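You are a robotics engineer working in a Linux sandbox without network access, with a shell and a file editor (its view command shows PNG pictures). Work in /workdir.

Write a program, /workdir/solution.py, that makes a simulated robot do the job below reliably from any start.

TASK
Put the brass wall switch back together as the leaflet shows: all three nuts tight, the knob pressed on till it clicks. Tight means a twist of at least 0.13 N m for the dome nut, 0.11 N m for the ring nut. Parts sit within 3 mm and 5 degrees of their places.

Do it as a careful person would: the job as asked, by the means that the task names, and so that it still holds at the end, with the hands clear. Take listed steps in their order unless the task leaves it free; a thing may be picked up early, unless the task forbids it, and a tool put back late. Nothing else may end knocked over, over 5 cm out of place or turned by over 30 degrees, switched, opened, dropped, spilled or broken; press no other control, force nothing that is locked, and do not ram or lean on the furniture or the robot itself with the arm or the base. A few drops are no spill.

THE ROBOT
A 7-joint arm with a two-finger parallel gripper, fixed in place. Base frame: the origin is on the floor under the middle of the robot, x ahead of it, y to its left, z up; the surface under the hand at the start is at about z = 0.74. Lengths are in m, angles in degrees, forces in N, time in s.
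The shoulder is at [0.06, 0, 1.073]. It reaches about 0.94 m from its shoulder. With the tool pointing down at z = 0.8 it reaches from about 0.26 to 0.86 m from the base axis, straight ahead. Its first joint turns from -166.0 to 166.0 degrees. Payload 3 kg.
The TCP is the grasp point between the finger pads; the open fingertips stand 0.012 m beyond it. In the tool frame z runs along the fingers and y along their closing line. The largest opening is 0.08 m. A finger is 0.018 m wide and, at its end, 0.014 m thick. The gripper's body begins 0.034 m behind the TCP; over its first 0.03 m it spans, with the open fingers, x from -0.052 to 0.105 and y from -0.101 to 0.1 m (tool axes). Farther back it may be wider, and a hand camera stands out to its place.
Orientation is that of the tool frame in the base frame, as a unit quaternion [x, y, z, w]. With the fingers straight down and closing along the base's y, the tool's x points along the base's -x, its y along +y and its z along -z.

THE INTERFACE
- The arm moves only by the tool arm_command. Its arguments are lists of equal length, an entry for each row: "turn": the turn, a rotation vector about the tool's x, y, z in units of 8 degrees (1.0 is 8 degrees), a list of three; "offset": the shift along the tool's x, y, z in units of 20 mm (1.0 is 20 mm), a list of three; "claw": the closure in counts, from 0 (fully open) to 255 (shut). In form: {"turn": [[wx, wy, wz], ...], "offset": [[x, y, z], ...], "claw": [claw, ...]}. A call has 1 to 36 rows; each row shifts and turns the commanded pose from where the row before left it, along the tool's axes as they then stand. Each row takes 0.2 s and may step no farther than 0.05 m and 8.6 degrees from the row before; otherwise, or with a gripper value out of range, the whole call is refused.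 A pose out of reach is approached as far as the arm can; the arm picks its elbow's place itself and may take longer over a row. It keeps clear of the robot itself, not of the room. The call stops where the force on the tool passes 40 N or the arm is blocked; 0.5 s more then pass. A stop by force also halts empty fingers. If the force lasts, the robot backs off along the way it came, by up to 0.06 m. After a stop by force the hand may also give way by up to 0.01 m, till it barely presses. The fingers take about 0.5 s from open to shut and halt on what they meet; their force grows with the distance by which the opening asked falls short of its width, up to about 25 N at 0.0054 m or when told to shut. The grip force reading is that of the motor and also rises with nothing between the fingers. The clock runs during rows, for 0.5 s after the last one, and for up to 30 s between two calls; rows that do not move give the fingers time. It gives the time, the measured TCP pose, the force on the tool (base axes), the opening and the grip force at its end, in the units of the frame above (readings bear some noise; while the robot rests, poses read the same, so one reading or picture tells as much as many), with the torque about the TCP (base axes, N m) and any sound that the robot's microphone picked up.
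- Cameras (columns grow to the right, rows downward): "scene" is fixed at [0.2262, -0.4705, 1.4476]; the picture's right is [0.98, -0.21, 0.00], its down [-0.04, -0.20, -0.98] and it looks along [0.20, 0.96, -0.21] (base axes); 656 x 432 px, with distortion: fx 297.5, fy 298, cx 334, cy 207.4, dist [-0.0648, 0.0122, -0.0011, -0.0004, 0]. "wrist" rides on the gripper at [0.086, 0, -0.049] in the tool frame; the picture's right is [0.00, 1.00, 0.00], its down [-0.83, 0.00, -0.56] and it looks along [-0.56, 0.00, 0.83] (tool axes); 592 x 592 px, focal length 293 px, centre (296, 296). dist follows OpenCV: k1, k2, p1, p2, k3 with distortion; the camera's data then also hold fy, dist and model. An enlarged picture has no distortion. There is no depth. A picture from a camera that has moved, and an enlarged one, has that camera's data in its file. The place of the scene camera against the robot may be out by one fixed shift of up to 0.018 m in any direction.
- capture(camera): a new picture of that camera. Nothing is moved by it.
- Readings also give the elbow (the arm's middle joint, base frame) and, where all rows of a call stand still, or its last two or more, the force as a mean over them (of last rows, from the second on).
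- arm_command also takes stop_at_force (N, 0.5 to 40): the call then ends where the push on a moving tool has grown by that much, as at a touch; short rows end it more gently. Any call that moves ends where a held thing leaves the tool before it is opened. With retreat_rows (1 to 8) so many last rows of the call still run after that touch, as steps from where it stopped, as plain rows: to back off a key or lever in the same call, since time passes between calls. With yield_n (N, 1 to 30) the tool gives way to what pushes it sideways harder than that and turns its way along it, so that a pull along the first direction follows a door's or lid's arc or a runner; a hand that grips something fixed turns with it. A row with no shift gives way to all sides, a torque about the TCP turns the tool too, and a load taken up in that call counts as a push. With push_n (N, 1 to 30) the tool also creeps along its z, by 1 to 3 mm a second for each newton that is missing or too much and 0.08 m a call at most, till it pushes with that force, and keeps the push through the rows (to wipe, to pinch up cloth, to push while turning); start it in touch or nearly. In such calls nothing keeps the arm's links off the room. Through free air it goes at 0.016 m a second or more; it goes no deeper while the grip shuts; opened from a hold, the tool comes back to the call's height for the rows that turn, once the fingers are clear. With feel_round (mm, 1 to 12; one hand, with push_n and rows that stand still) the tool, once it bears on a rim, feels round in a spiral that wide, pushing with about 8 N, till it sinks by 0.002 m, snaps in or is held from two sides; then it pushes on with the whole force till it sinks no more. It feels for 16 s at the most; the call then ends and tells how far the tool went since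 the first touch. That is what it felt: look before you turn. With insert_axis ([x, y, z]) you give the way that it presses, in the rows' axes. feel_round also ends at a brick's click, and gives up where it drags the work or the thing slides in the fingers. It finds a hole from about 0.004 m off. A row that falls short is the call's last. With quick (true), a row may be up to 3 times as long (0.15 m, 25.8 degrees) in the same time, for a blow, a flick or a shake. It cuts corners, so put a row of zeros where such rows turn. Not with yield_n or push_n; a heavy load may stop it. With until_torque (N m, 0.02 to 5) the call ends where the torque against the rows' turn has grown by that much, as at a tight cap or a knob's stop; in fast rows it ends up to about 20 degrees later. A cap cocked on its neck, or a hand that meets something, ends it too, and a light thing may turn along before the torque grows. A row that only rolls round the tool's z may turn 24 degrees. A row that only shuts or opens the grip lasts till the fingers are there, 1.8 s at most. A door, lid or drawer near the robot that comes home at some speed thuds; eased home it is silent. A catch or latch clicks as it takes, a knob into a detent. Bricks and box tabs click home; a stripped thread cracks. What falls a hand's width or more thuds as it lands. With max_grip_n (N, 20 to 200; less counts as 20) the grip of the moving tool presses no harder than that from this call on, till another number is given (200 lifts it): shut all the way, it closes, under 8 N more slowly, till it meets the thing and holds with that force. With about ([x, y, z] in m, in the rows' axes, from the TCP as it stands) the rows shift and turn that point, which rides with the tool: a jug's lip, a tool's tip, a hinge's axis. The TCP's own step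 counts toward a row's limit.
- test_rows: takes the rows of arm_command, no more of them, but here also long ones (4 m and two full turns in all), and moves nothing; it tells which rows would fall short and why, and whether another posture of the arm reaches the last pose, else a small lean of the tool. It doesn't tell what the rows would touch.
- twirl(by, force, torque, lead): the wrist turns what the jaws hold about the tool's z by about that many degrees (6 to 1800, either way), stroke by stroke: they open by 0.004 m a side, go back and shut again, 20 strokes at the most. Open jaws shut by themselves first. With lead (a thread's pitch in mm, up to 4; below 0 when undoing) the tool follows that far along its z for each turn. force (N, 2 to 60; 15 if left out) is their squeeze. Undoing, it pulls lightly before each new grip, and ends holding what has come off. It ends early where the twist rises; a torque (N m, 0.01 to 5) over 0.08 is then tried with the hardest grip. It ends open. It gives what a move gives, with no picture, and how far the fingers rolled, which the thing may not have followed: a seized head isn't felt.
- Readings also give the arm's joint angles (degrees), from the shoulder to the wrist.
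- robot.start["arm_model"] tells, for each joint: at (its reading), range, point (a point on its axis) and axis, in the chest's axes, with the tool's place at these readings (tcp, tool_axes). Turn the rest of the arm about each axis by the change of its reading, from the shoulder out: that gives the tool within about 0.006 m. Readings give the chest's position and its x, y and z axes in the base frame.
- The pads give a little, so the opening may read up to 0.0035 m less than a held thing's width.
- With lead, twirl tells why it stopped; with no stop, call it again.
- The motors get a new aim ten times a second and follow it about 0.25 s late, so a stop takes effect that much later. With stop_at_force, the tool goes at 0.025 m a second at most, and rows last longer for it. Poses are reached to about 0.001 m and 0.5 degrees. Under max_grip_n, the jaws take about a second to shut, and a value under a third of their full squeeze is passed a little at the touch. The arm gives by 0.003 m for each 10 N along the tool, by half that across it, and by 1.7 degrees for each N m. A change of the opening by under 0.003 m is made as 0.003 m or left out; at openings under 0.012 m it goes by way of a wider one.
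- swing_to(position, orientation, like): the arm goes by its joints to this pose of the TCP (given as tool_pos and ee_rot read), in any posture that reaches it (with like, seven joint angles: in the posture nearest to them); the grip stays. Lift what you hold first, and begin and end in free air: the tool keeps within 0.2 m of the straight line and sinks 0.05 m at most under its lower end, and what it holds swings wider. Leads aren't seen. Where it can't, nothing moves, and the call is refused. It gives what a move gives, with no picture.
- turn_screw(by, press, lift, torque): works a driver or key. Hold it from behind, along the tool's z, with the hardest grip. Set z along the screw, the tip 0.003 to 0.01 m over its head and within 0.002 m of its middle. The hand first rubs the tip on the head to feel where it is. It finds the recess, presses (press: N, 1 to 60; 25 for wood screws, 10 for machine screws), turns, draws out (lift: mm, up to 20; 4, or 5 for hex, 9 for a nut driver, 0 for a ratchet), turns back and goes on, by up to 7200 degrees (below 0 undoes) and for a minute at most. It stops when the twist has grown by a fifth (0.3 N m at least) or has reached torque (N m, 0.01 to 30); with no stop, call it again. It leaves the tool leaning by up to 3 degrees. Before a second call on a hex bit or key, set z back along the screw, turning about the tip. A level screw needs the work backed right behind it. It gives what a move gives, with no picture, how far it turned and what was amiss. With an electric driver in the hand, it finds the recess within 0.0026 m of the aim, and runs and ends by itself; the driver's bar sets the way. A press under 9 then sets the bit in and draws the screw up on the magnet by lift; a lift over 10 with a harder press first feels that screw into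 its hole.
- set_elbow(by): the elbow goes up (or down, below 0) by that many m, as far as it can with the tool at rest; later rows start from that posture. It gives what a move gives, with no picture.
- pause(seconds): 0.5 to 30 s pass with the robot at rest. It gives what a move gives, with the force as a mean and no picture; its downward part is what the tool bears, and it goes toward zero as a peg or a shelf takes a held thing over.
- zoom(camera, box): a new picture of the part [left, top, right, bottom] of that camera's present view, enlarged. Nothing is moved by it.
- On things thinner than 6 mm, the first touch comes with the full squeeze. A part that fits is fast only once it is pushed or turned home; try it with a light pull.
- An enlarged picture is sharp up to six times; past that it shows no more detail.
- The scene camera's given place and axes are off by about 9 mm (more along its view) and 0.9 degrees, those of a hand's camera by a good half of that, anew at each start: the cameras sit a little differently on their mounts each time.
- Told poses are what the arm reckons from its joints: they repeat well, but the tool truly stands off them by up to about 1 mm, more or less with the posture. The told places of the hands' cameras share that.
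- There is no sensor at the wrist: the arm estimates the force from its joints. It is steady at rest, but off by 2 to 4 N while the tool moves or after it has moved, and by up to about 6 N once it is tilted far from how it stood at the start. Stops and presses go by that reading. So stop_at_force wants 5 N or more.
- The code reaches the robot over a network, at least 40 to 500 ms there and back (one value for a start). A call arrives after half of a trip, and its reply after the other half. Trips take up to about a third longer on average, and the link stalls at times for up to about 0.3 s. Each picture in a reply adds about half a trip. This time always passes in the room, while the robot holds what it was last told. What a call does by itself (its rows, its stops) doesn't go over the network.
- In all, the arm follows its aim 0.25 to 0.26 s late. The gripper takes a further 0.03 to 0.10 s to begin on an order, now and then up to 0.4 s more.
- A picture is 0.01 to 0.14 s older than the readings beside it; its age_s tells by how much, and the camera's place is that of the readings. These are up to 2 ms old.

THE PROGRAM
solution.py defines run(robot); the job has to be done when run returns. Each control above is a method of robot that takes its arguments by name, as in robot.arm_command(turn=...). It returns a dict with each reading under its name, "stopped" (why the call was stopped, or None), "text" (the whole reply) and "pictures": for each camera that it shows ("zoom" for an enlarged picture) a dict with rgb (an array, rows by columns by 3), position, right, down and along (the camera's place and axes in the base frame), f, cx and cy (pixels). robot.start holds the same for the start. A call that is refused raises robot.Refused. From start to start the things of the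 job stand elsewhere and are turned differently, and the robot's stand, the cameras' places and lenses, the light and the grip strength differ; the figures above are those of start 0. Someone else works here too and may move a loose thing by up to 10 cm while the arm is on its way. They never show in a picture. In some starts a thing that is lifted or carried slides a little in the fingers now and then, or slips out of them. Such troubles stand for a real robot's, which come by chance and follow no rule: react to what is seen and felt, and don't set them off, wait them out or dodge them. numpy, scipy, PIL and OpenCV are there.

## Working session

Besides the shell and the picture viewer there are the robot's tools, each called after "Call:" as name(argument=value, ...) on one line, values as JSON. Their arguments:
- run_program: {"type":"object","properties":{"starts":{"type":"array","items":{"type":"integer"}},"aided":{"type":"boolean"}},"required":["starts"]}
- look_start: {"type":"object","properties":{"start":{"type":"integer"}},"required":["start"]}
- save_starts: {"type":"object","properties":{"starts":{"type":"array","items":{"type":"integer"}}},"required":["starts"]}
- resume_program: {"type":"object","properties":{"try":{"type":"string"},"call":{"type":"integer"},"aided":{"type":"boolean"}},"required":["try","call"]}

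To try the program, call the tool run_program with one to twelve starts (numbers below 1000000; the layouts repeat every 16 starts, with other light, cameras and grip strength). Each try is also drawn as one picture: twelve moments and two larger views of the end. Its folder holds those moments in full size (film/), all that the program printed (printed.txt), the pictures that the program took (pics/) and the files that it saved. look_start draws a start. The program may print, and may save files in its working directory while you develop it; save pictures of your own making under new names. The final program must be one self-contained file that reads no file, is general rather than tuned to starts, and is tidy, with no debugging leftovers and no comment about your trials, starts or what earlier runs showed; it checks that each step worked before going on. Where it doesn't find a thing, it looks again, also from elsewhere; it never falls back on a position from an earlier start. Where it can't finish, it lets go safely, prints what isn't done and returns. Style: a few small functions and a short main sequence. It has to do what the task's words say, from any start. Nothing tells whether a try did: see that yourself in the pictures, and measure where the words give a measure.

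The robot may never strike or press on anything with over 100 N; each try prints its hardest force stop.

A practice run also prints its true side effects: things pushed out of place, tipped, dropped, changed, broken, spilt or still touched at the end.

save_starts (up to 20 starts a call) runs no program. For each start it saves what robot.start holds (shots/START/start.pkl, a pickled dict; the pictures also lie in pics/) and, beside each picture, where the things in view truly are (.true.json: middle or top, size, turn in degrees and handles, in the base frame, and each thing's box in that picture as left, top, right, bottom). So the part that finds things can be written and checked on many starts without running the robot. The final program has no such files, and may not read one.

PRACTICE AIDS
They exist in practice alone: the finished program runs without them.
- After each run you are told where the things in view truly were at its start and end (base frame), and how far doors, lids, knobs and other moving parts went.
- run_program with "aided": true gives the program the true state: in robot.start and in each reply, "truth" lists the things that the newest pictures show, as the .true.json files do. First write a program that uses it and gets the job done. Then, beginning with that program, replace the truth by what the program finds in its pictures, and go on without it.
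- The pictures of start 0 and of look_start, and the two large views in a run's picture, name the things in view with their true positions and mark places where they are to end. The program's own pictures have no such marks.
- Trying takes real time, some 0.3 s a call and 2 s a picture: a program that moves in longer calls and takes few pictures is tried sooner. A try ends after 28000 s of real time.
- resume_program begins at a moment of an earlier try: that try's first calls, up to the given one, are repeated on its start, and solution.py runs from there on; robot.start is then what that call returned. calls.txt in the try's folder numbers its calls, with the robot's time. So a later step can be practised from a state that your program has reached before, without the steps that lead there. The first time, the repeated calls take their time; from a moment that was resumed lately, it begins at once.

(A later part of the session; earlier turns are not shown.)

```bash
cd /workdir && ls && wc -l src/* && cat dev/build.sh && cat src/00_head* src/10_geometry* src/20_parts*
```

```text
data
dev
pics
runs
shots
solution.py
src
src_v1
start0
tmp
    8 src/00_head.py
  100 src/10_geometry.py
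  122 src/20_parts.py
  116 src/30_vision.py
   76 src/35_search.py
   41 src/37_fallen.py
  123 src/40_hand.py
   97 src/45_room.py
   93 src/50_bench.py
   98 src/55_survey.py
  161 src/60_handling.py
  145 src/70_fitting.py
   42 src/90_main.py
 1222 total
#!/bin/bash
# usage: build.sh out files...
out=$1; shift; : > $out; first=1
for f in "$@"; do [ $first = 1 ] || printf '\n\n' >> $out; first=0; cat $f >> $out; done
"""Puts the brass wall switch together: grid, four modules, cover plate, three nuts, knob."""
from dataclasses import dataclass

import cv2
import numpy as np
from numpy.linalg import inv, norm
from scipy.spatial import ConvexHull, cKDTree
from scipy.spatial.transform import Rotation
MM = 0.001


def shift(x=0.0, y=0.0, z=0.0):
    pose = np.eye(4)
    pose[:3, 3] = x, y, z
    return pose


def turn(x=0.0, y=0.0, z=0.0):
    """The pose of a rotation vector, in degrees."""
    pose = np.eye(4)
    pose[:3, :3] = cv2.Rodrigues(np.radians([x, y, z], dtype=float))[0]
    return pose


def nudge(step):
    """The pose of a small step: a shift in mm and a rotation vector in degrees."""
    return shift(*np.multiply(step[:3], MM)) @ turn(*step[3:])


def step_between(start, end):
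    """The step, as nudge takes it, that leads from one pose to another."""
    change = inv(start) @ end
    return np.r_[change[:3, 3] / MM, Rotation.from_matrix(change[:3, :3]).as_rotvec(degrees=True)]


def apply(pose, points):
    return np.asarray(points) @ pose[:3, :3].T + pose[:3, 3]


def heading(pose):
    return np.degrees(np.arctan2(pose[1, 0], pose[0, 0]))


def tilt(pose):
    return np.degrees(np.arccos(np.clip(pose[2, 2], -1, 1)))


def wrap(angle, period=360.0):
    return (angle + period / 2) % period - period / 2


def upright(pose, z):
    return shift(*pose[:2, 3], z) @ turn(z=heading(pose))


def lattice(xs, ys, z):
    return np.stack(np.broadcast_arrays(xs, ys[:, None], z), -1)


def shifts(span, cell):
    """All level shifts within a span."""
    steps = np.arange(-span, span + cell / 2, cell)
    return lattice(steps, steps, 0).reshape(-1, 3)


def rectangle(length, width, z, x=0.0):
    return MM * np.array([[x + i * length / 2, j * width / 2, z] for i, j in ((1, 1), (-1, 1), (-1, -1), (1, -1))])


def circle(diameter, z, x=0.0, y=0.0):
    angles = np.linspace(0, 2 * np.pi, 24, endpoint=False)
    return MM * np.c_[x + diameter / 2 * np.cos(angles), y + diameter / 2 * np.sin(angles), np.full(24, z)]


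def sides(corners):
    return np.stack([corners, np.roll(corners, -1, 0)], 1)


def half_spaces(corners):
    return np.unique(ConvexHull(corners).equations.round(7), axis=0)


class Shape:
    """A rigid thing as convex solids, the edges that show on it and points on its surface. Its origin is the
    middle of its foot; measures are given in mm."""

    def __init__(self):
        self.solids, self.rounds, self.edges, self.points = [], [], np.zeros((0, 2, 3)), np.zeros((0, 3))

    def solid(self, corners, points):
        self.solids.append(half_spaces(corners))
        self.points = np.vstack([self.points, corners, points])
        return self

    def marks(self, *loops):
        self.edges = np.concatenate([self.edges] + [sides(loop) for loop in loops])
        return self

    def block(self, length, width, bottom, top, taper=0.0):
        low, high = rectangle(length, width, bottom), rectangle(length - 2 * taper, width - 2 * taper, top)
        self.edges = np.concatenate([self.edges, np.stack([low, high], 1)])
        xs, ys = (np.linspace(-half, half, int(half / 0.003) + 2) for half in high[0, :2])
        return self.marks(low, high).solid(np.vstack([low, high]), lattice(xs, ys, top * MM).reshape(-1, 3))

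    def turned(self, *profile, x=0.0):
        """A round solid from its (diameter, height) pairs."""
        self.rounds.append(np.vstack([circle(diameter, z, x) for diameter, z in profile]))
        return self.solid(self.rounds[-1], self.rounds[-1].mean(0))
STUDS = (-76.0, 76.0)
WINDOWS = (-46.5, -15.5, 15.5, 46.5)


def module():
    return Shape().block(22, 34, 1, 20).block(27, 42, 20, 28)


def strip(thickness):
    return Shape().block(176, 58, 0, thickness).marks(*(circle(6, thickness, x) for x in STUDS))


def back_box():
    box = Shape().block(220, 100, 0, 13.4).block(176.3, 58.2, 15.3, 41.8).marks(rectangle(170, 53, 42.7))
    for x in STUDS:
        box.turned((5, 42), (5, 68), (3, 70), x=x).marks(*(circle(7.3, 15, np.sign(x) * 98, y) for y in (-38, 38)))
    return box


def leaflet():
    face = MM * np.array([[210, 0, 1], [-210, 0, 1], [-210, 138, 264], [210, 138, 264]])
    points = np.linspace(np.linspace(face[0], face[1], 36), np.linspace(face[3], face[2], 36), 26).reshape(-1, 3)
    return Shape().marks(face).solid(np.vstack([face, face + (0, 2 * MM, -MM)]), points)


SHAPES = {
    "box": back_box(),
    "leaflet": leaflet(),
    "grid": strip(8).marks(*(rectangle(23, 35, 8, x) for x in WINDOWS)),
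    "plate": strip(12).marks(*(rectangle(17.4, 29.4, 12, x) for x in WINDOWS[:2]),
                             circle(11.4, 12, WINDOWS[2]), circle(13.4, 12, WINDOWS[3])),
    "rocker": module().block(16, 28, 28, 34.3).block(16, 28, 34.3, 37.5, taper=2),
    "dimmer": module().turned((10, 28), (10, 37), (8.5, 38)).turned((6, 38), (6, 50), (4, 51)),
    "lamp": module().turned((12, 28), (12, 33.7), (8, 36.5)).marks(circle(8, 36.5)),
    "dome": Shape().turned((17.7, 0), (17.7, 8.5), (17, 10.2), (15.5, 11.7), (13, 13), (9.6, 14.1), (5.6, 14.8), (1.2, 15))
                   .marks(circle(17.2, 0), circle(7.8, 0)),
    "ring": Shape().turned((17.5, 0), (17.5, 8)).marks(circle(17.3, 8), circle(10.8, 8), circle(17, 0), circle(10.8, 0)),
    "knob": Shape().turned((26.8, 0), (26.8, 17), (24, 20)).marks(circle(24, 20), circle(26.2, 0), circle(21, 0)),
}

# The height at which each thing's colour is sought, and that colour against the table's.
COLOURS = {
    "box": (13, (0.62, 0.72, 0.9)),
    "grid": (8, (0.91, 0.98, 1.1)),
    "plate": (12, (0.76, 0.71, 0.52)),
    "rocker": (28, (1.2, 1.26, 1.4)),
    "lamp": (24, (1.03, 0.66, 0.7)),
    "dimmer": (24, (0.62, 0.66, 0.75)),
    "knob": (15, (0.62, 0.66, 0.75)),
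    "dome": (8, (0.87, 0.81, 0.6)),
    "ring": (6, (0.8, 0.85, 0.94)),
}
# The other ways that a part can lie on a flat top, as turns about its x and y.
LIES = {
    "rocker": [(0, 82), (78, 0), (0, 135), (133, 0), (180, 0)],
    "dimmer": [(0, 82), (78, 0), (0, 117), (130, 0)],
    "lamp": [(0, 82), (78, 0), (0, 138), (153, 0)],
    "dome": [(0, 90), (0, 180)],
    "knob": [(0, 90), (0, 180)],
    "ring": [(0, 90)],
}
STRIPS = ("grid", "plate")
ROUND = ("dome", "ring", "knob")
PITCH = {"dome": 0.8 * MM, "ring": 1.5 * MM}
TWIST = {"dome": 0.13, "ring": 0.11}


@dataclass(eq=False)
class Step:
    """A part's seat along the box and over the table, the thing that guides it there, and the height at which its
    foot meets that thing (mm)."""
    kind: str
    x: float
    z: float
    guide: str
    entry: float

    def seat(self, box):
        return box @ shift(self.x * MM, 0, self.z * MM)

    def rest(self, box):
        """Where the part comes to lie when it is put on: for a nut, that is the start of the thread."""
        return box @ shift(self.x * MM, 0, (self.entry if self.kind in PITCH else self.z) * MM)


STEPS = [Step("grid", 0, 43, "box", 70),
         *(Step(kind, x, 31, "grid", 51) for kind, x in zip(("rocker", "rocker", "dimmer", "lamp"), WINDOWS)),
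         Step("plate", 0, 51, "box", 72),
         Step("ring", WINDOWS[2], 63, "dimmer", 72.3),
         *(Step("dome", x, 63, "box", 68) for x in STUDS),
         Step("knob", WINDOWS[2], 65.5, "ring", 82)]


@dataclass(eq=False)
class Thing:
    kind: str
    pose: np.ndarray

    @property
    def shape(self):
        return SHAPES[self.kind]

    @property
    def points(self):
        return apply(self.pose, self.shape.points)

    @property
    def solids(self):
        return [planes @ inv(self.pose) for planes in self.shape.solids]

    def crate(self, margin):
        """The corners of a block round the thing."""
        length, width, height = 2 * abs(self.shape.points).max(0) / MM * (1, 1, 0.5) + margin * np.array([2, 2, 1])
        return apply(self.pose, np.vstack([rectangle(length, width, 0), rectangle(length, width, height)]))


def points_of(things):
    return np.vstack([thing.points for thing in things])


def solids_of(things):
    return [solid for thing in things for solid in thing.solids]
```

```bash
cd /workdir && cat src/40_hand* src/45_room*
```

```text
DOWN = turn(y=180)
SHOULDER = np.array([0.06, 0.0, 1.073])
FULL_STRETCH = 0.712
ROLL_RANGE = (-105, 195)
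OPEN = 0.08
TIPS = 12 * MM


class Setback(Exception):
    """Something went wrong that another attempt may put right."""


def azimuth(pose):
    return np.degrees(np.arctan2(*(pose[:3, 3] - SHOULDER)[1::-1]))


def yaw(tool):
    """Where the hand camera looks, counted on the turn that the wrist can make."""
    middle = azimuth(tool) + np.mean(ROLL_RANGE)
    return middle + wrap(heading(tool @ turn(z=90)) - 90 - middle)


def tool_at(place, roll):
    """The tool pointing down at a place, its camera looking that many degrees left of straight out."""
    return shift(*place[:3, 3]) @ turn(z=azimuth(place) + roll) @ DOWN


def raised(tool, z):
    return shift(z=z - tool[2, 3]) @ tool


def wrist(tool):
    """Where the arm's wrist joint stands for a pose of the tool."""
    toward = apply(inv(tool), SHOULDER) * (1, 1, 0)
    return apply(tool, (0, 0, -0.207) + 0.088 * toward / norm(toward))


def slack(tool):
    """How far a pose is from the outer and the inner end of the arm's reach; below zero it can't be taken."""
    stretch, folded = norm(wrist(tool) - SHOULDER), 0.33 + 0.08 * norm(tool[:2, 2])
    return min(FULL_STRETCH - stretch, stretch - folded) if ROLL_RANGE[0] <= yaw(tool) - azimuth(tool) <= ROLL_RANGE[1] else -1.0


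def within_reach(tool, margin):
    """A pose drawn toward the shoulder as far as the arm's length asks."""
    excess = max(norm(wrist(tool) - SHOULDER) + margin - FULL_STRETCH, 0)
    return shift(*turn(z=azimuth(tool))[:3, 0] * -excess) @ tool


def path(start, goal, stride):
    """Poses along a straight line, turning the way that the wrist allows and drawn in where a turn needs more reach."""
    roll, way = yaw(goal) - yaw(start), (goal - start)[:3, 3]
    lean = step_between(turn(z=roll) @ start, goal)[3:]
    poses = [start]
    for share in np.linspace(0, 1, int(max(norm(way) / stride, (norm(lean) + abs(roll)) / 8)) + 2)[1:-1]:
        pose = shift(*start[:3, 3] + way * share) @ turn(z=roll * share) @ shift(*-start[:3, 3]) @ start @ turn(*lean * share)
        poses.append(within_reach(pose, min(share, 1 - share) * abs(roll) * 0.3 * MM))
    return poses + [goal]


def fingers(opening):
    """The corners of the fingers' tips and shanks, in the tool frame."""
    tip, shank = ((0, 12), (14.5, 12), (14.5, -8), (0, -8)), ((7, -8), (16, -4), (27, -22), (27, -34), (17, -34))
    return [np.array([(x * MM, side * (opening / 2 + y * MM), z * MM) for x in (-half, half) for y, z in outline])
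            for half, outline in ((9.5, tip), (11, shank)) for side in (-1, 1)]


class Hand:
    """The gripper and its camera. The load is the part that it holds, with its pose in the tool frame."""

    def __init__(self, robot):
        self.robot, self.reply, self.load, self.heard = robot, robot.start, None, ""
        self.aim, self.asked, self.correction = self.pose, self.opening, np.eye(4)
        self.mount = inv(self.pose) @ View(robot.start["pictures"]["wrist"], self.correction).told

    @property
    def pose(self):
        return shift(*self.reply["tool_pos"]) @ turn(*Rotation.from_quat(self.reply["ee_rot"]).as_rotvec(degrees=True))

    @property
    def opening(self):
        return self.reply["grip_width"]

    def rows(self, steps, openings=None, **guard):
        """Runs steps (see nudge), each with an opening if these are given; tells whether all of them ran."""
        steps, openings = np.array(steps, float), openings or [self.asked] * len(steps)
        self.asked = openings[-1]
        self.reply = self.robot.arm_command(offset=(steps[:, :3] / 20).tolist(), turn=(steps[:, 3:] / 8).tolist(),
                                            claw=[round(255 * (1 - min(width / OPEN, 1))) for width in openings], **guard)
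        self.heard += str(self.reply.get("heard", ""))
        if self.load and self.opening < 4 * MM:
            self.aim, self.load = self.pose, None
            raise Setback("a part slipped out of the fingers")
        return not self.reply["stopped"]

    def move(self, goal, stride=0.03, **guard):
        """Goes straight to a pose; tells whether it got there."""
        poses = path(self.aim, goal, stride) + [goal]
        steps = [step_between(*pair) for pair in zip(poses, poses[1:])]
        free = all(self.rows(steps[first:first + 36], **guard) for first in range(0, len(steps), 36))
        miss = step_between(goal, self.pose)
        arrived = free and norm(miss[:3]) < 5 and norm(miss[3:]) < 3
        self.aim = goal @ nudge(0.3 * miss * (not guard)) if arrived else self.pose
        if not arrived and not guard: log("short", miss, self.reply["stopped"])  # DEV
        return arrived

    def grip(self, opening):
        self.load = None
        self.rows([np.zeros(6)], [opening])

    def look(self, points=None, blockers=()):
        """A view of the points, enlarged to fit them, or else of what lies before the fingers."""
        whole = self.robot.start["pictures"]["wrist"]
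        size = len(whole["rgb"])
        half, middle = size / 3, np.array([size / 2, size / 3])
        if points is not None:
            local = apply(inv(self.pose @ self.mount @ self.correction), points)
            pixels = size / 2 + whole["f"] * local[:, :2] / local[:, 2:].clip(1e-3)
            half = np.clip(np.ptp(pixels, axis=0).max() / 2 + 10, size / 12 + 1, size / 2)
            middle = np.clip((pixels.min(0) + pixels.max(0)) / 2, half, size - half)
        reply = self.robot.zoom(camera="wrist", box=np.r_[middle - half, middle + half].round().astype(int).tolist())
        own = [half_spaces(apply(self.pose, corners)) for corners in fingers(self.opening)]
        return View(reply["pictures"]["zoom"], self.correction, own + list(blockers))
# The gripper's body, its camera and the wrist with a margin, as blocks in the tool frame (low and high corner).
BODY = MM * np.array([[(-26, -104, -60), (26, 104, -31)], [(-35, -107, -165), (35, 107, -57)],
                      [(-57, -25, -88), (-23, 25, -40)], [(66, -21, -92), (110, 21, -43)],
                      [(23, -13, -108), (80, 13, -65)], [(-50, -50, -300), (50, 50, -110)]])
LEANS = range(-40, 49, 8)


def hand_blocks(opening, load=None):
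    """The body, the fingers at an opening and the load, as blocks in the tool frame."""
    half = opening / 2 / MM
    blocks = [MM * np.sort([(-x, side * half, top), (x, side * (half + thickness), bottom)], 0)
              for x, thickness, top, bottom in ((9.5, 14.3, -9, 12), (11, 27, -34, -6)) for side in (-1, 1)]
    return np.array([*BODY, *blocks] + ([[load.points.min(0), load.points.max(0)]] if load else []))


def lowest(tool, blocks):
    return tool[2, 3] + (blocks * tool[2, :3]).min(1).sum(1).min()


def clearance(tool, blocks, points):
    """How far the blocks and the wrist stay from the points, at a pose of the tool."""
    local = apply(inv(tool), points[norm(points[:, :2] - tool[:2, 3], axis=1) < 0.2])[:, None]
    gap = np.maximum(blocks[:, 0] - local, local - blocks[:, 1]).max(2).min(initial=1)
    return min(gap, norm(points - wrist(tool), axis=1).min() - 0.075)


@dataclass
class Grasp:
    """A way to hold a part: the tool's pose in the part's frame, the width held, the opening to come with, whether
    the part can be fitted from it, and what speaks against it."""
    tool: np.ndarray
    width: float
    opening: float
    direct: bool
    cost: float
    note: tuple = ()  # DEV


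def pinch(frame, lean):
    """The tool over a frame, closing along its y and leaning, with the low corner of the fingertips at its height."""
    tool = DOWN @ turn(y=lean)
    low = np.array([-np.sign(lean) * 9 * MM, 0, TIPS])
    return frame @ shift(-tool[0, :3] @ (low * (0.4, 0, 0.8)), 0, -tool[2, :3] @ low) @ tool


def holds(kind):
    """Each hold of a standing part: where along it (mm), the closing line's turn from its y, the width held, the
    spare opening and the height of the fingertips (mm), and whether the part can be fitted from this hold."""
    if kind in STRIPS:
        bar, width, tips = (0, 8, 1.7) if kind == "grid" else (-31, 13.6, 2.5)
        return ([(x, angle, 58, 10, tips, True) for x in (0, -15, 15, -30, 30) for angle in (0, 180)]
                + [(bar, angle, width, 16.5 - width, 2, False) for angle in (90, 270)])
    if kind in ROUND:
        width, tips = {"dome": (17.7, 4), "ring": (17.5, 2.5), "knob": (26.8, 6)}[kind]
        return [(0, angle, width, spare, tips, True) for angle in range(0, 360, 15) for spare in (8, 4.5)]
    return [(0, angle, 42 if angle % 180 == 0 else 27, 8, 21.5, angle % 180 == 0) for angle in range(0, 360, 90)]


def standing_grasps(part):
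    for x, angle, width, spare, tips, direct in holds(part.kind):
        for lean in LEANS:
            yield Grasp(pinch(shift(x * MM, 0, tips * MM) @ turn(z=angle), lean), width * MM, (width + spare) * MM,
                        direct and not lean, abs(lean) / 10 + abs(x) / 10 + max(8 - spare, 0) / 1.5,
                        (x, angle, lean, spare),  # DEV
                        )


def lying_grasps(part):
    """Grasps of a part that has fallen over. The best lean so that it can be set down most nearly upright."""
    height = part.shape.points[:, 2].max()
    waist = shift(z={"dome": 4.5, "ring": 4, "knob": 9}.get(part.kind, 24) * MM)
    spin = np.degrees(np.arctan2(part.pose[2, 1], part.pose[2, 0])) * (part.kind in ROUND)
    lines = [(waist @ turn(z=spin + angle), width * MM, spare) for _, angle, width, spare, *_ in holds(part.kind)]
    lines += [(shift(z=height / 2) @ turn(x=angle), height, 8) for angle in (90, -90) if part.kind != "dimmer"]
    for frame, width, spare in lines:
        up = (part.pose @ frame)[2]
        for lean in range(-32, 53, 4) if abs(up[1]) < 0.35 else ():
            tool = pinch(frame @ turn(y=np.degrees(np.arctan2(up[0], up[2]))) @ shift(z=-6 * MM), lean)
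            left = min(tilt(DOWN @ turn(y=back) @ inv(tool)) for back in range(-24, 45, 4))
            yield Grasp(tool, width, width + spare * MM, False, left / 4 + 10 * abs(up[1]) + (8 - spare) / 1.5,
                        ("lying", round(width * 1000), lean, round(left)),  # DEV
                        )


def best_grasp(part, things, table):
    """The grasp of a part that has most room and reach to spare, and its merit; one to fit it from comes first."""
    points, best = points_of(thing for thing in things if thing is not part), (None, -np.inf)
    for grasp in lying_grasps(part) if tilt(part.pose) > 35 and part.kind not in STRIPS else standing_grasps(part):
        tool, blocks = part.pose @ grasp.tool, hand_blocks(grasp.opening)
        most = 8 + min(slack(tool) / MM, 30) / 6 - grasp.cost + 6 * grasp.direct
        if slack(tool) > 0 and most > best[1] and lowest(tool, blocks) > table + 0.8 * MM:
            room = min(clearance(tool, blocks, points), lowest(tool, BODY) - table + 2 * MM) / MM
            merit = most - 2.2 * max(5 - room, 0) - 0.3 * max(10 - room, 0)
            if room > 0.8 and merit > best[1]:
                best = grasp, merit
                grasp.note += (round(room, 1), round(slack(tool) / MM))  # DEV
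    return best
```

```bash
cd /workdir && cat src/50_bench* src/55_survey*
```

```text
TABLE = 0.74
RIM = 43 * MM


class Bench:
    """What is known of the table: the box and the leaflet, the parts on their seats by step, and the loose parts."""

    def __init__(self, box):
        self.box, self.table = box, box[2, 3]
        self.standing, self.seated, self.loose = [Thing("box", box)], {}, []
        self.handled, self.done = set(), []

    @property
    def fixed(self):
        return self.standing + list(self.seated.values())

    def others(self, part=None):
        return [thing for thing in self.fixed + self.loose if thing is not part]

    def finished(self):
        return [Thing(step.kind, step.seat(self.box)) for step in STEPS]

    def stands(self, part):
        return tilt(part.pose) < 4 and abs(part.pose[2, 3] - self.table) < 3 * MM

    def merit(self, part, things):
        return best_grasp(part, things, self.table)[1]


def sight_box(view, guess):
    """The box's pose as one view has it, with a camera that may be out of place; None if it isn't there."""
    shape = SHAPES["box"]
    guesses = [sweep(shape, shift(z=rise * MM) @ guess, [view], 0.03, (-3, -1.5, 0, 1.5, 3), 2 * MM) for rise in range(-18, 19, 9)]
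    pose, share = max((settle(shape, pose, [view], (10, 10, 15, 1, 1, 5), 4 * MM) for pose in guesses), key=lambda pair: pair[1])
    log("sight", round(share, 2), pose[:3, 3] * 1000)  # DEV
    return pose if share > 0.6 and view.contains(view.project(apply(pose, shape.points))).mean() > 0.8 else None


def find_box(hand):
    """Looks round for the box. Its frame has y away from the robot."""
    for bearing in azimuth(shift(*hand.robot.start["tool_pos"])) + np.array([-30, 0, -55, 25, -80, 50]):
        frame = shift(*SHOULDER[:2], TABLE) @ turn(z=bearing)
        hand.move(tool_at(frame @ shift(0.56, 0, 0.35), 0))
        view = hand.look()
        for spot, _ in colour_spots("box", [view], frame, (0.45, 0.9, -0.3, 0.3), 2):
            box = sight_box(view, pin_down("box", spot, [view])[0])
            if box is not None:
                return upright(box, TABLE) @ turn(z=180 * (wrap(azimuth(box) - heading(box)) < 0))
    raise Setback("the box wasn't found")


def box_views(hand, box, stations):
    for *place, roll in stations:
        hand.move(tool_at(box @ shift(*place), roll))
        yield hand.look(Thing("box", box).crate(15))


def feel_table(hand, box):
    """The table's height, by a light touch of both fingers on the box's rim."""
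    rim = box @ shift(z=RIM + TIPS) @ DOWN
    hand.grip(0.041)
    hand.move(shift(z=0.07) @ rim)
    hand.move(shift(z=0.012) @ rim)
    touched = not hand.move(shift(z=-0.012) @ rim, MM, stop_at_force=7)
    table = hand.pose[2, 3] - RIM - TIPS
    hand.move(shift(z=0.07) @ rim)
    if not touched or abs(table - box[2, 3]) > 0.009:
        raise Setback("the box's rim wasn't felt")
    return table


def calibrate(hand):
    """Finds the box, and from views all round it how the camera sits on the hand."""
    hand.grip(OPEN)
    box = find_box(hand)
    views = list(box_views(hand, box, [(-0.17, -0.04, 0.28, -90), (0, -0.06, 0.28, 0), (0.17, -0.04, 0.28, 90), (0, 0, 0.28, 180)]))
    seen = [sight_box(view, box) for view in views]
    if any(pose is None for pose in seen):
        raise Setback("the box wasn't seen from all sides")
    box = shift(*np.mean(seen, 0)[:2, 3], TABLE) @ turn(z=heading(np.mean(seen, 0)))
    hand.correction = shift(*np.mean([(box - pose)[:3, 3] @ view.told[:3, :3] for view, pose in zip(views, seen)], 0))
    views += box_views(hand, box, [(0, 0, 0.13, roll) for roll in (180, 90, 0, -90)])
    box = upright(box, feel_table(hand, box))
    for view in views:
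        view.correction = hand.correction
    for some in (views[:4], views):
        box = fit(SHAPES["box"], box, some, (5, 5, 0.001, 0.001, 0.001, 5), (10, 7, 5, 3, 3), [10, 10, 10, 1, 1, 1])
        for view in views:
            hand.correction = view.correction = some[0].correction
    log("mount", step_between(np.eye(4), hand.correction), box[:3, 3] * 1000, heading(box), np.array([support(SHAPES["box"], box, view) for view in views]))  # DEV
    if min(support(SHAPES["box"], box, view) for view in views) < 0.5:
        raise Setback("the views of the box disagree")
    return Bench(box)
HEADROOM = 58 * MM
TABLE_AREA = (-0.46, 0.46, -0.26, 0.16)


def travel(hand, bench, goal):
    """Goes up, over and down to a pose, no higher than it takes to keep clear, and gently with a load."""
    points, blocks = points_of(bench.others()), hand_blocks(hand.opening, hand.load)
    for height in bench.table + np.arange(0.07, 0.31, 0.01):
        start, end = (raised(pose, max(pose[2, 3], height)) for pose in (hand.aim, goal))
        if all(lowest(pose, blocks) > bench.table + HEADROOM and clearance(pose, blocks, points) > 5 * MM
               for pose in path(start, end, 0.02)):
            break
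    for pose in (start, end, goal):
        if norm(step_between(hand.aim, pose)) > 1 and not hand.move(pose, 0.015 if hand.load else 0.03):
            raise Setback("the arm didn't get where it was sent")


def views_from(hand, bench, tools, points=None):
    hand.grip(OPEN)
    for tool in tools:
        travel(hand, bench, within_reach(tool, 0.015))
        yield hand.look(points)
        note_truth(bench)  # DEV


def examine(hand, bench, kind, place, span):
    """Looks from three sides for a part that may lie in any way within a span of a place. Gives its pose and how
    well the views bear it out."""
    shape, ground = SHAPES[kind], Ground(bench.others(), bench.table)
    width = 2 * span / MM + np.ptp(shape.points, axis=0).max() / MM + 30
    tools = [tool_at(place @ shift(0, -0.02, 0.17), roll) for roll in (-75, 45, 165)]
    views = list(views_from(hand, bench, tools, apply(place, np.vstack([circle(width, 0), circle(width, 60)]))))
    stash("examine", views, kind=kind, place=place, span=span, box=bench.box, things=[(t.kind, t.pose) for t in bench.others()])  # DEV
    poses = list(rough_poses(kind, place, span, views, ground))
    poses += [prop_up(shape, pose, views) for pose in poses]
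    seats = [step.rest(bench.box) for step in STEPS if step.kind == kind and step not in bench.seated]
    poses += [seat for seat in seats if norm((seat - place)[:2, 3]) < span]
    for view in views:
        view.blockers += solids_of(bench.others())
    pose, share = max((appraise(kind, pose, views, ground) for pose in poses), key=lambda pair: pair[1])
    log("examine", kind, round(share, 2), step_between(bench.box, pose)[:3], round(tilt(pose)), truth(kind, pose)); draw(views[1], [(kind, pose)], "examine")  # DEV
    return upright(pose, bench.table) if bench.stands(Thing(kind, pose)) else pose, share


def find_fallen(hand, bench, kind, spots):
    """The pose of a part that may have fallen, or None. It is sought where its colour shows, then on the box."""
    extra = 0.02 * (kind in STRIPS)
    places = [(spot, 0.02 + extra, 0.15) for spot, likeness in spots[:3] if likeness > 0.15]
    best = None, 0.5
    for place, span, credit in places + [(bench.box @ shift(x), 0.056, 0) for x in (0, -0.07, 0.07)]:
        pose, share = examine(hand, bench, kind, place, span)
        best = max(best, (pose, share + credit * (share > 0.45)), key=lambda pair: pair[1])
        if best[1] > 0.7:
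            break
    return best[0]


def find_standing(kind, spots, views):
    """The pose of a part that stands at one of the spots, or None."""
    pose, share, colour = None, 0, 0
    for spot, likeness in spots:
        if likeness > max(share * colour * 1.2, 0.2):
            pose, share, colour = max((pose, share, colour), (*pin_down(kind, spot, views), likeness), key=lambda entry: entry[1] * entry[2])
    log("survey", kind, round(share, 2), round(colour, 2), share and truth(kind, pose))  # DEV
    return pose if share > 0.4 else None


def find_leaflet(views, box):
    pose, share = pin_down("leaflet", box @ shift(y=0.135), views, np.arange(-4, 4.1, 0.8))
    log("leaflet", step_between(box, pose)[[0, 1, 5]], round(share, 2))  # DEV
    if share < 0.4:
        raise Setback("the leaflet wasn't found")
    return Thing("leaflet", pose)


def survey(hand, bench):
    """Looks over the table for the leaflet and the parts that are still wanted, the largest first. Those that aren't
    seen standing, and those of a kind that the hand has touched, are then sought from close by."""
    stations = [(-0.25, -0.06, -90), (0, -0.09, 0), (-0.25, -0.06, 90), (0, 0, 180), (0.25, -0.06, 90), (0.25, -0.06, -90)]
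    views = list(views_from(hand, bench, [tool_at(bench.box @ shift(x, y, 0.29), roll) for x, y, roll in stations]))
    bench.loose, taken = [], [bench.standing[0].crate(3)]
    for view in views:
        view.blockers += bench.standing[0].solids[:2] + [part.solids[0] for part in bench.seated.values()]
    bench.standing[1:] = [find_leaflet(views, bench.box)]
    taken.append(bench.standing[1].points)
    for view in views:
        view.blockers += bench.standing[1].solids
    wanted = sorted((step.kind for step in STEPS if step not in bench.seated), key=list(COLOURS).index)
    for closely in (False, True):
        for kind in [kind for kind in wanted if closely or kind not in bench.handled]:
            spots = colour_spots(kind, views, bench.box, TABLE_AREA, 6, taken)
            pose = find_fallen(hand, bench, kind, spots) if closely else find_standing(kind, spots, views)
            if pose is not None:
                wanted.remove(kind)
                bench.loose.append(Thing(kind, pose))
                taken.append(bench.loose[-1].crate(2))
                for view in views:
                    view.blockers.append(half_spaces(taken[-1]))
```

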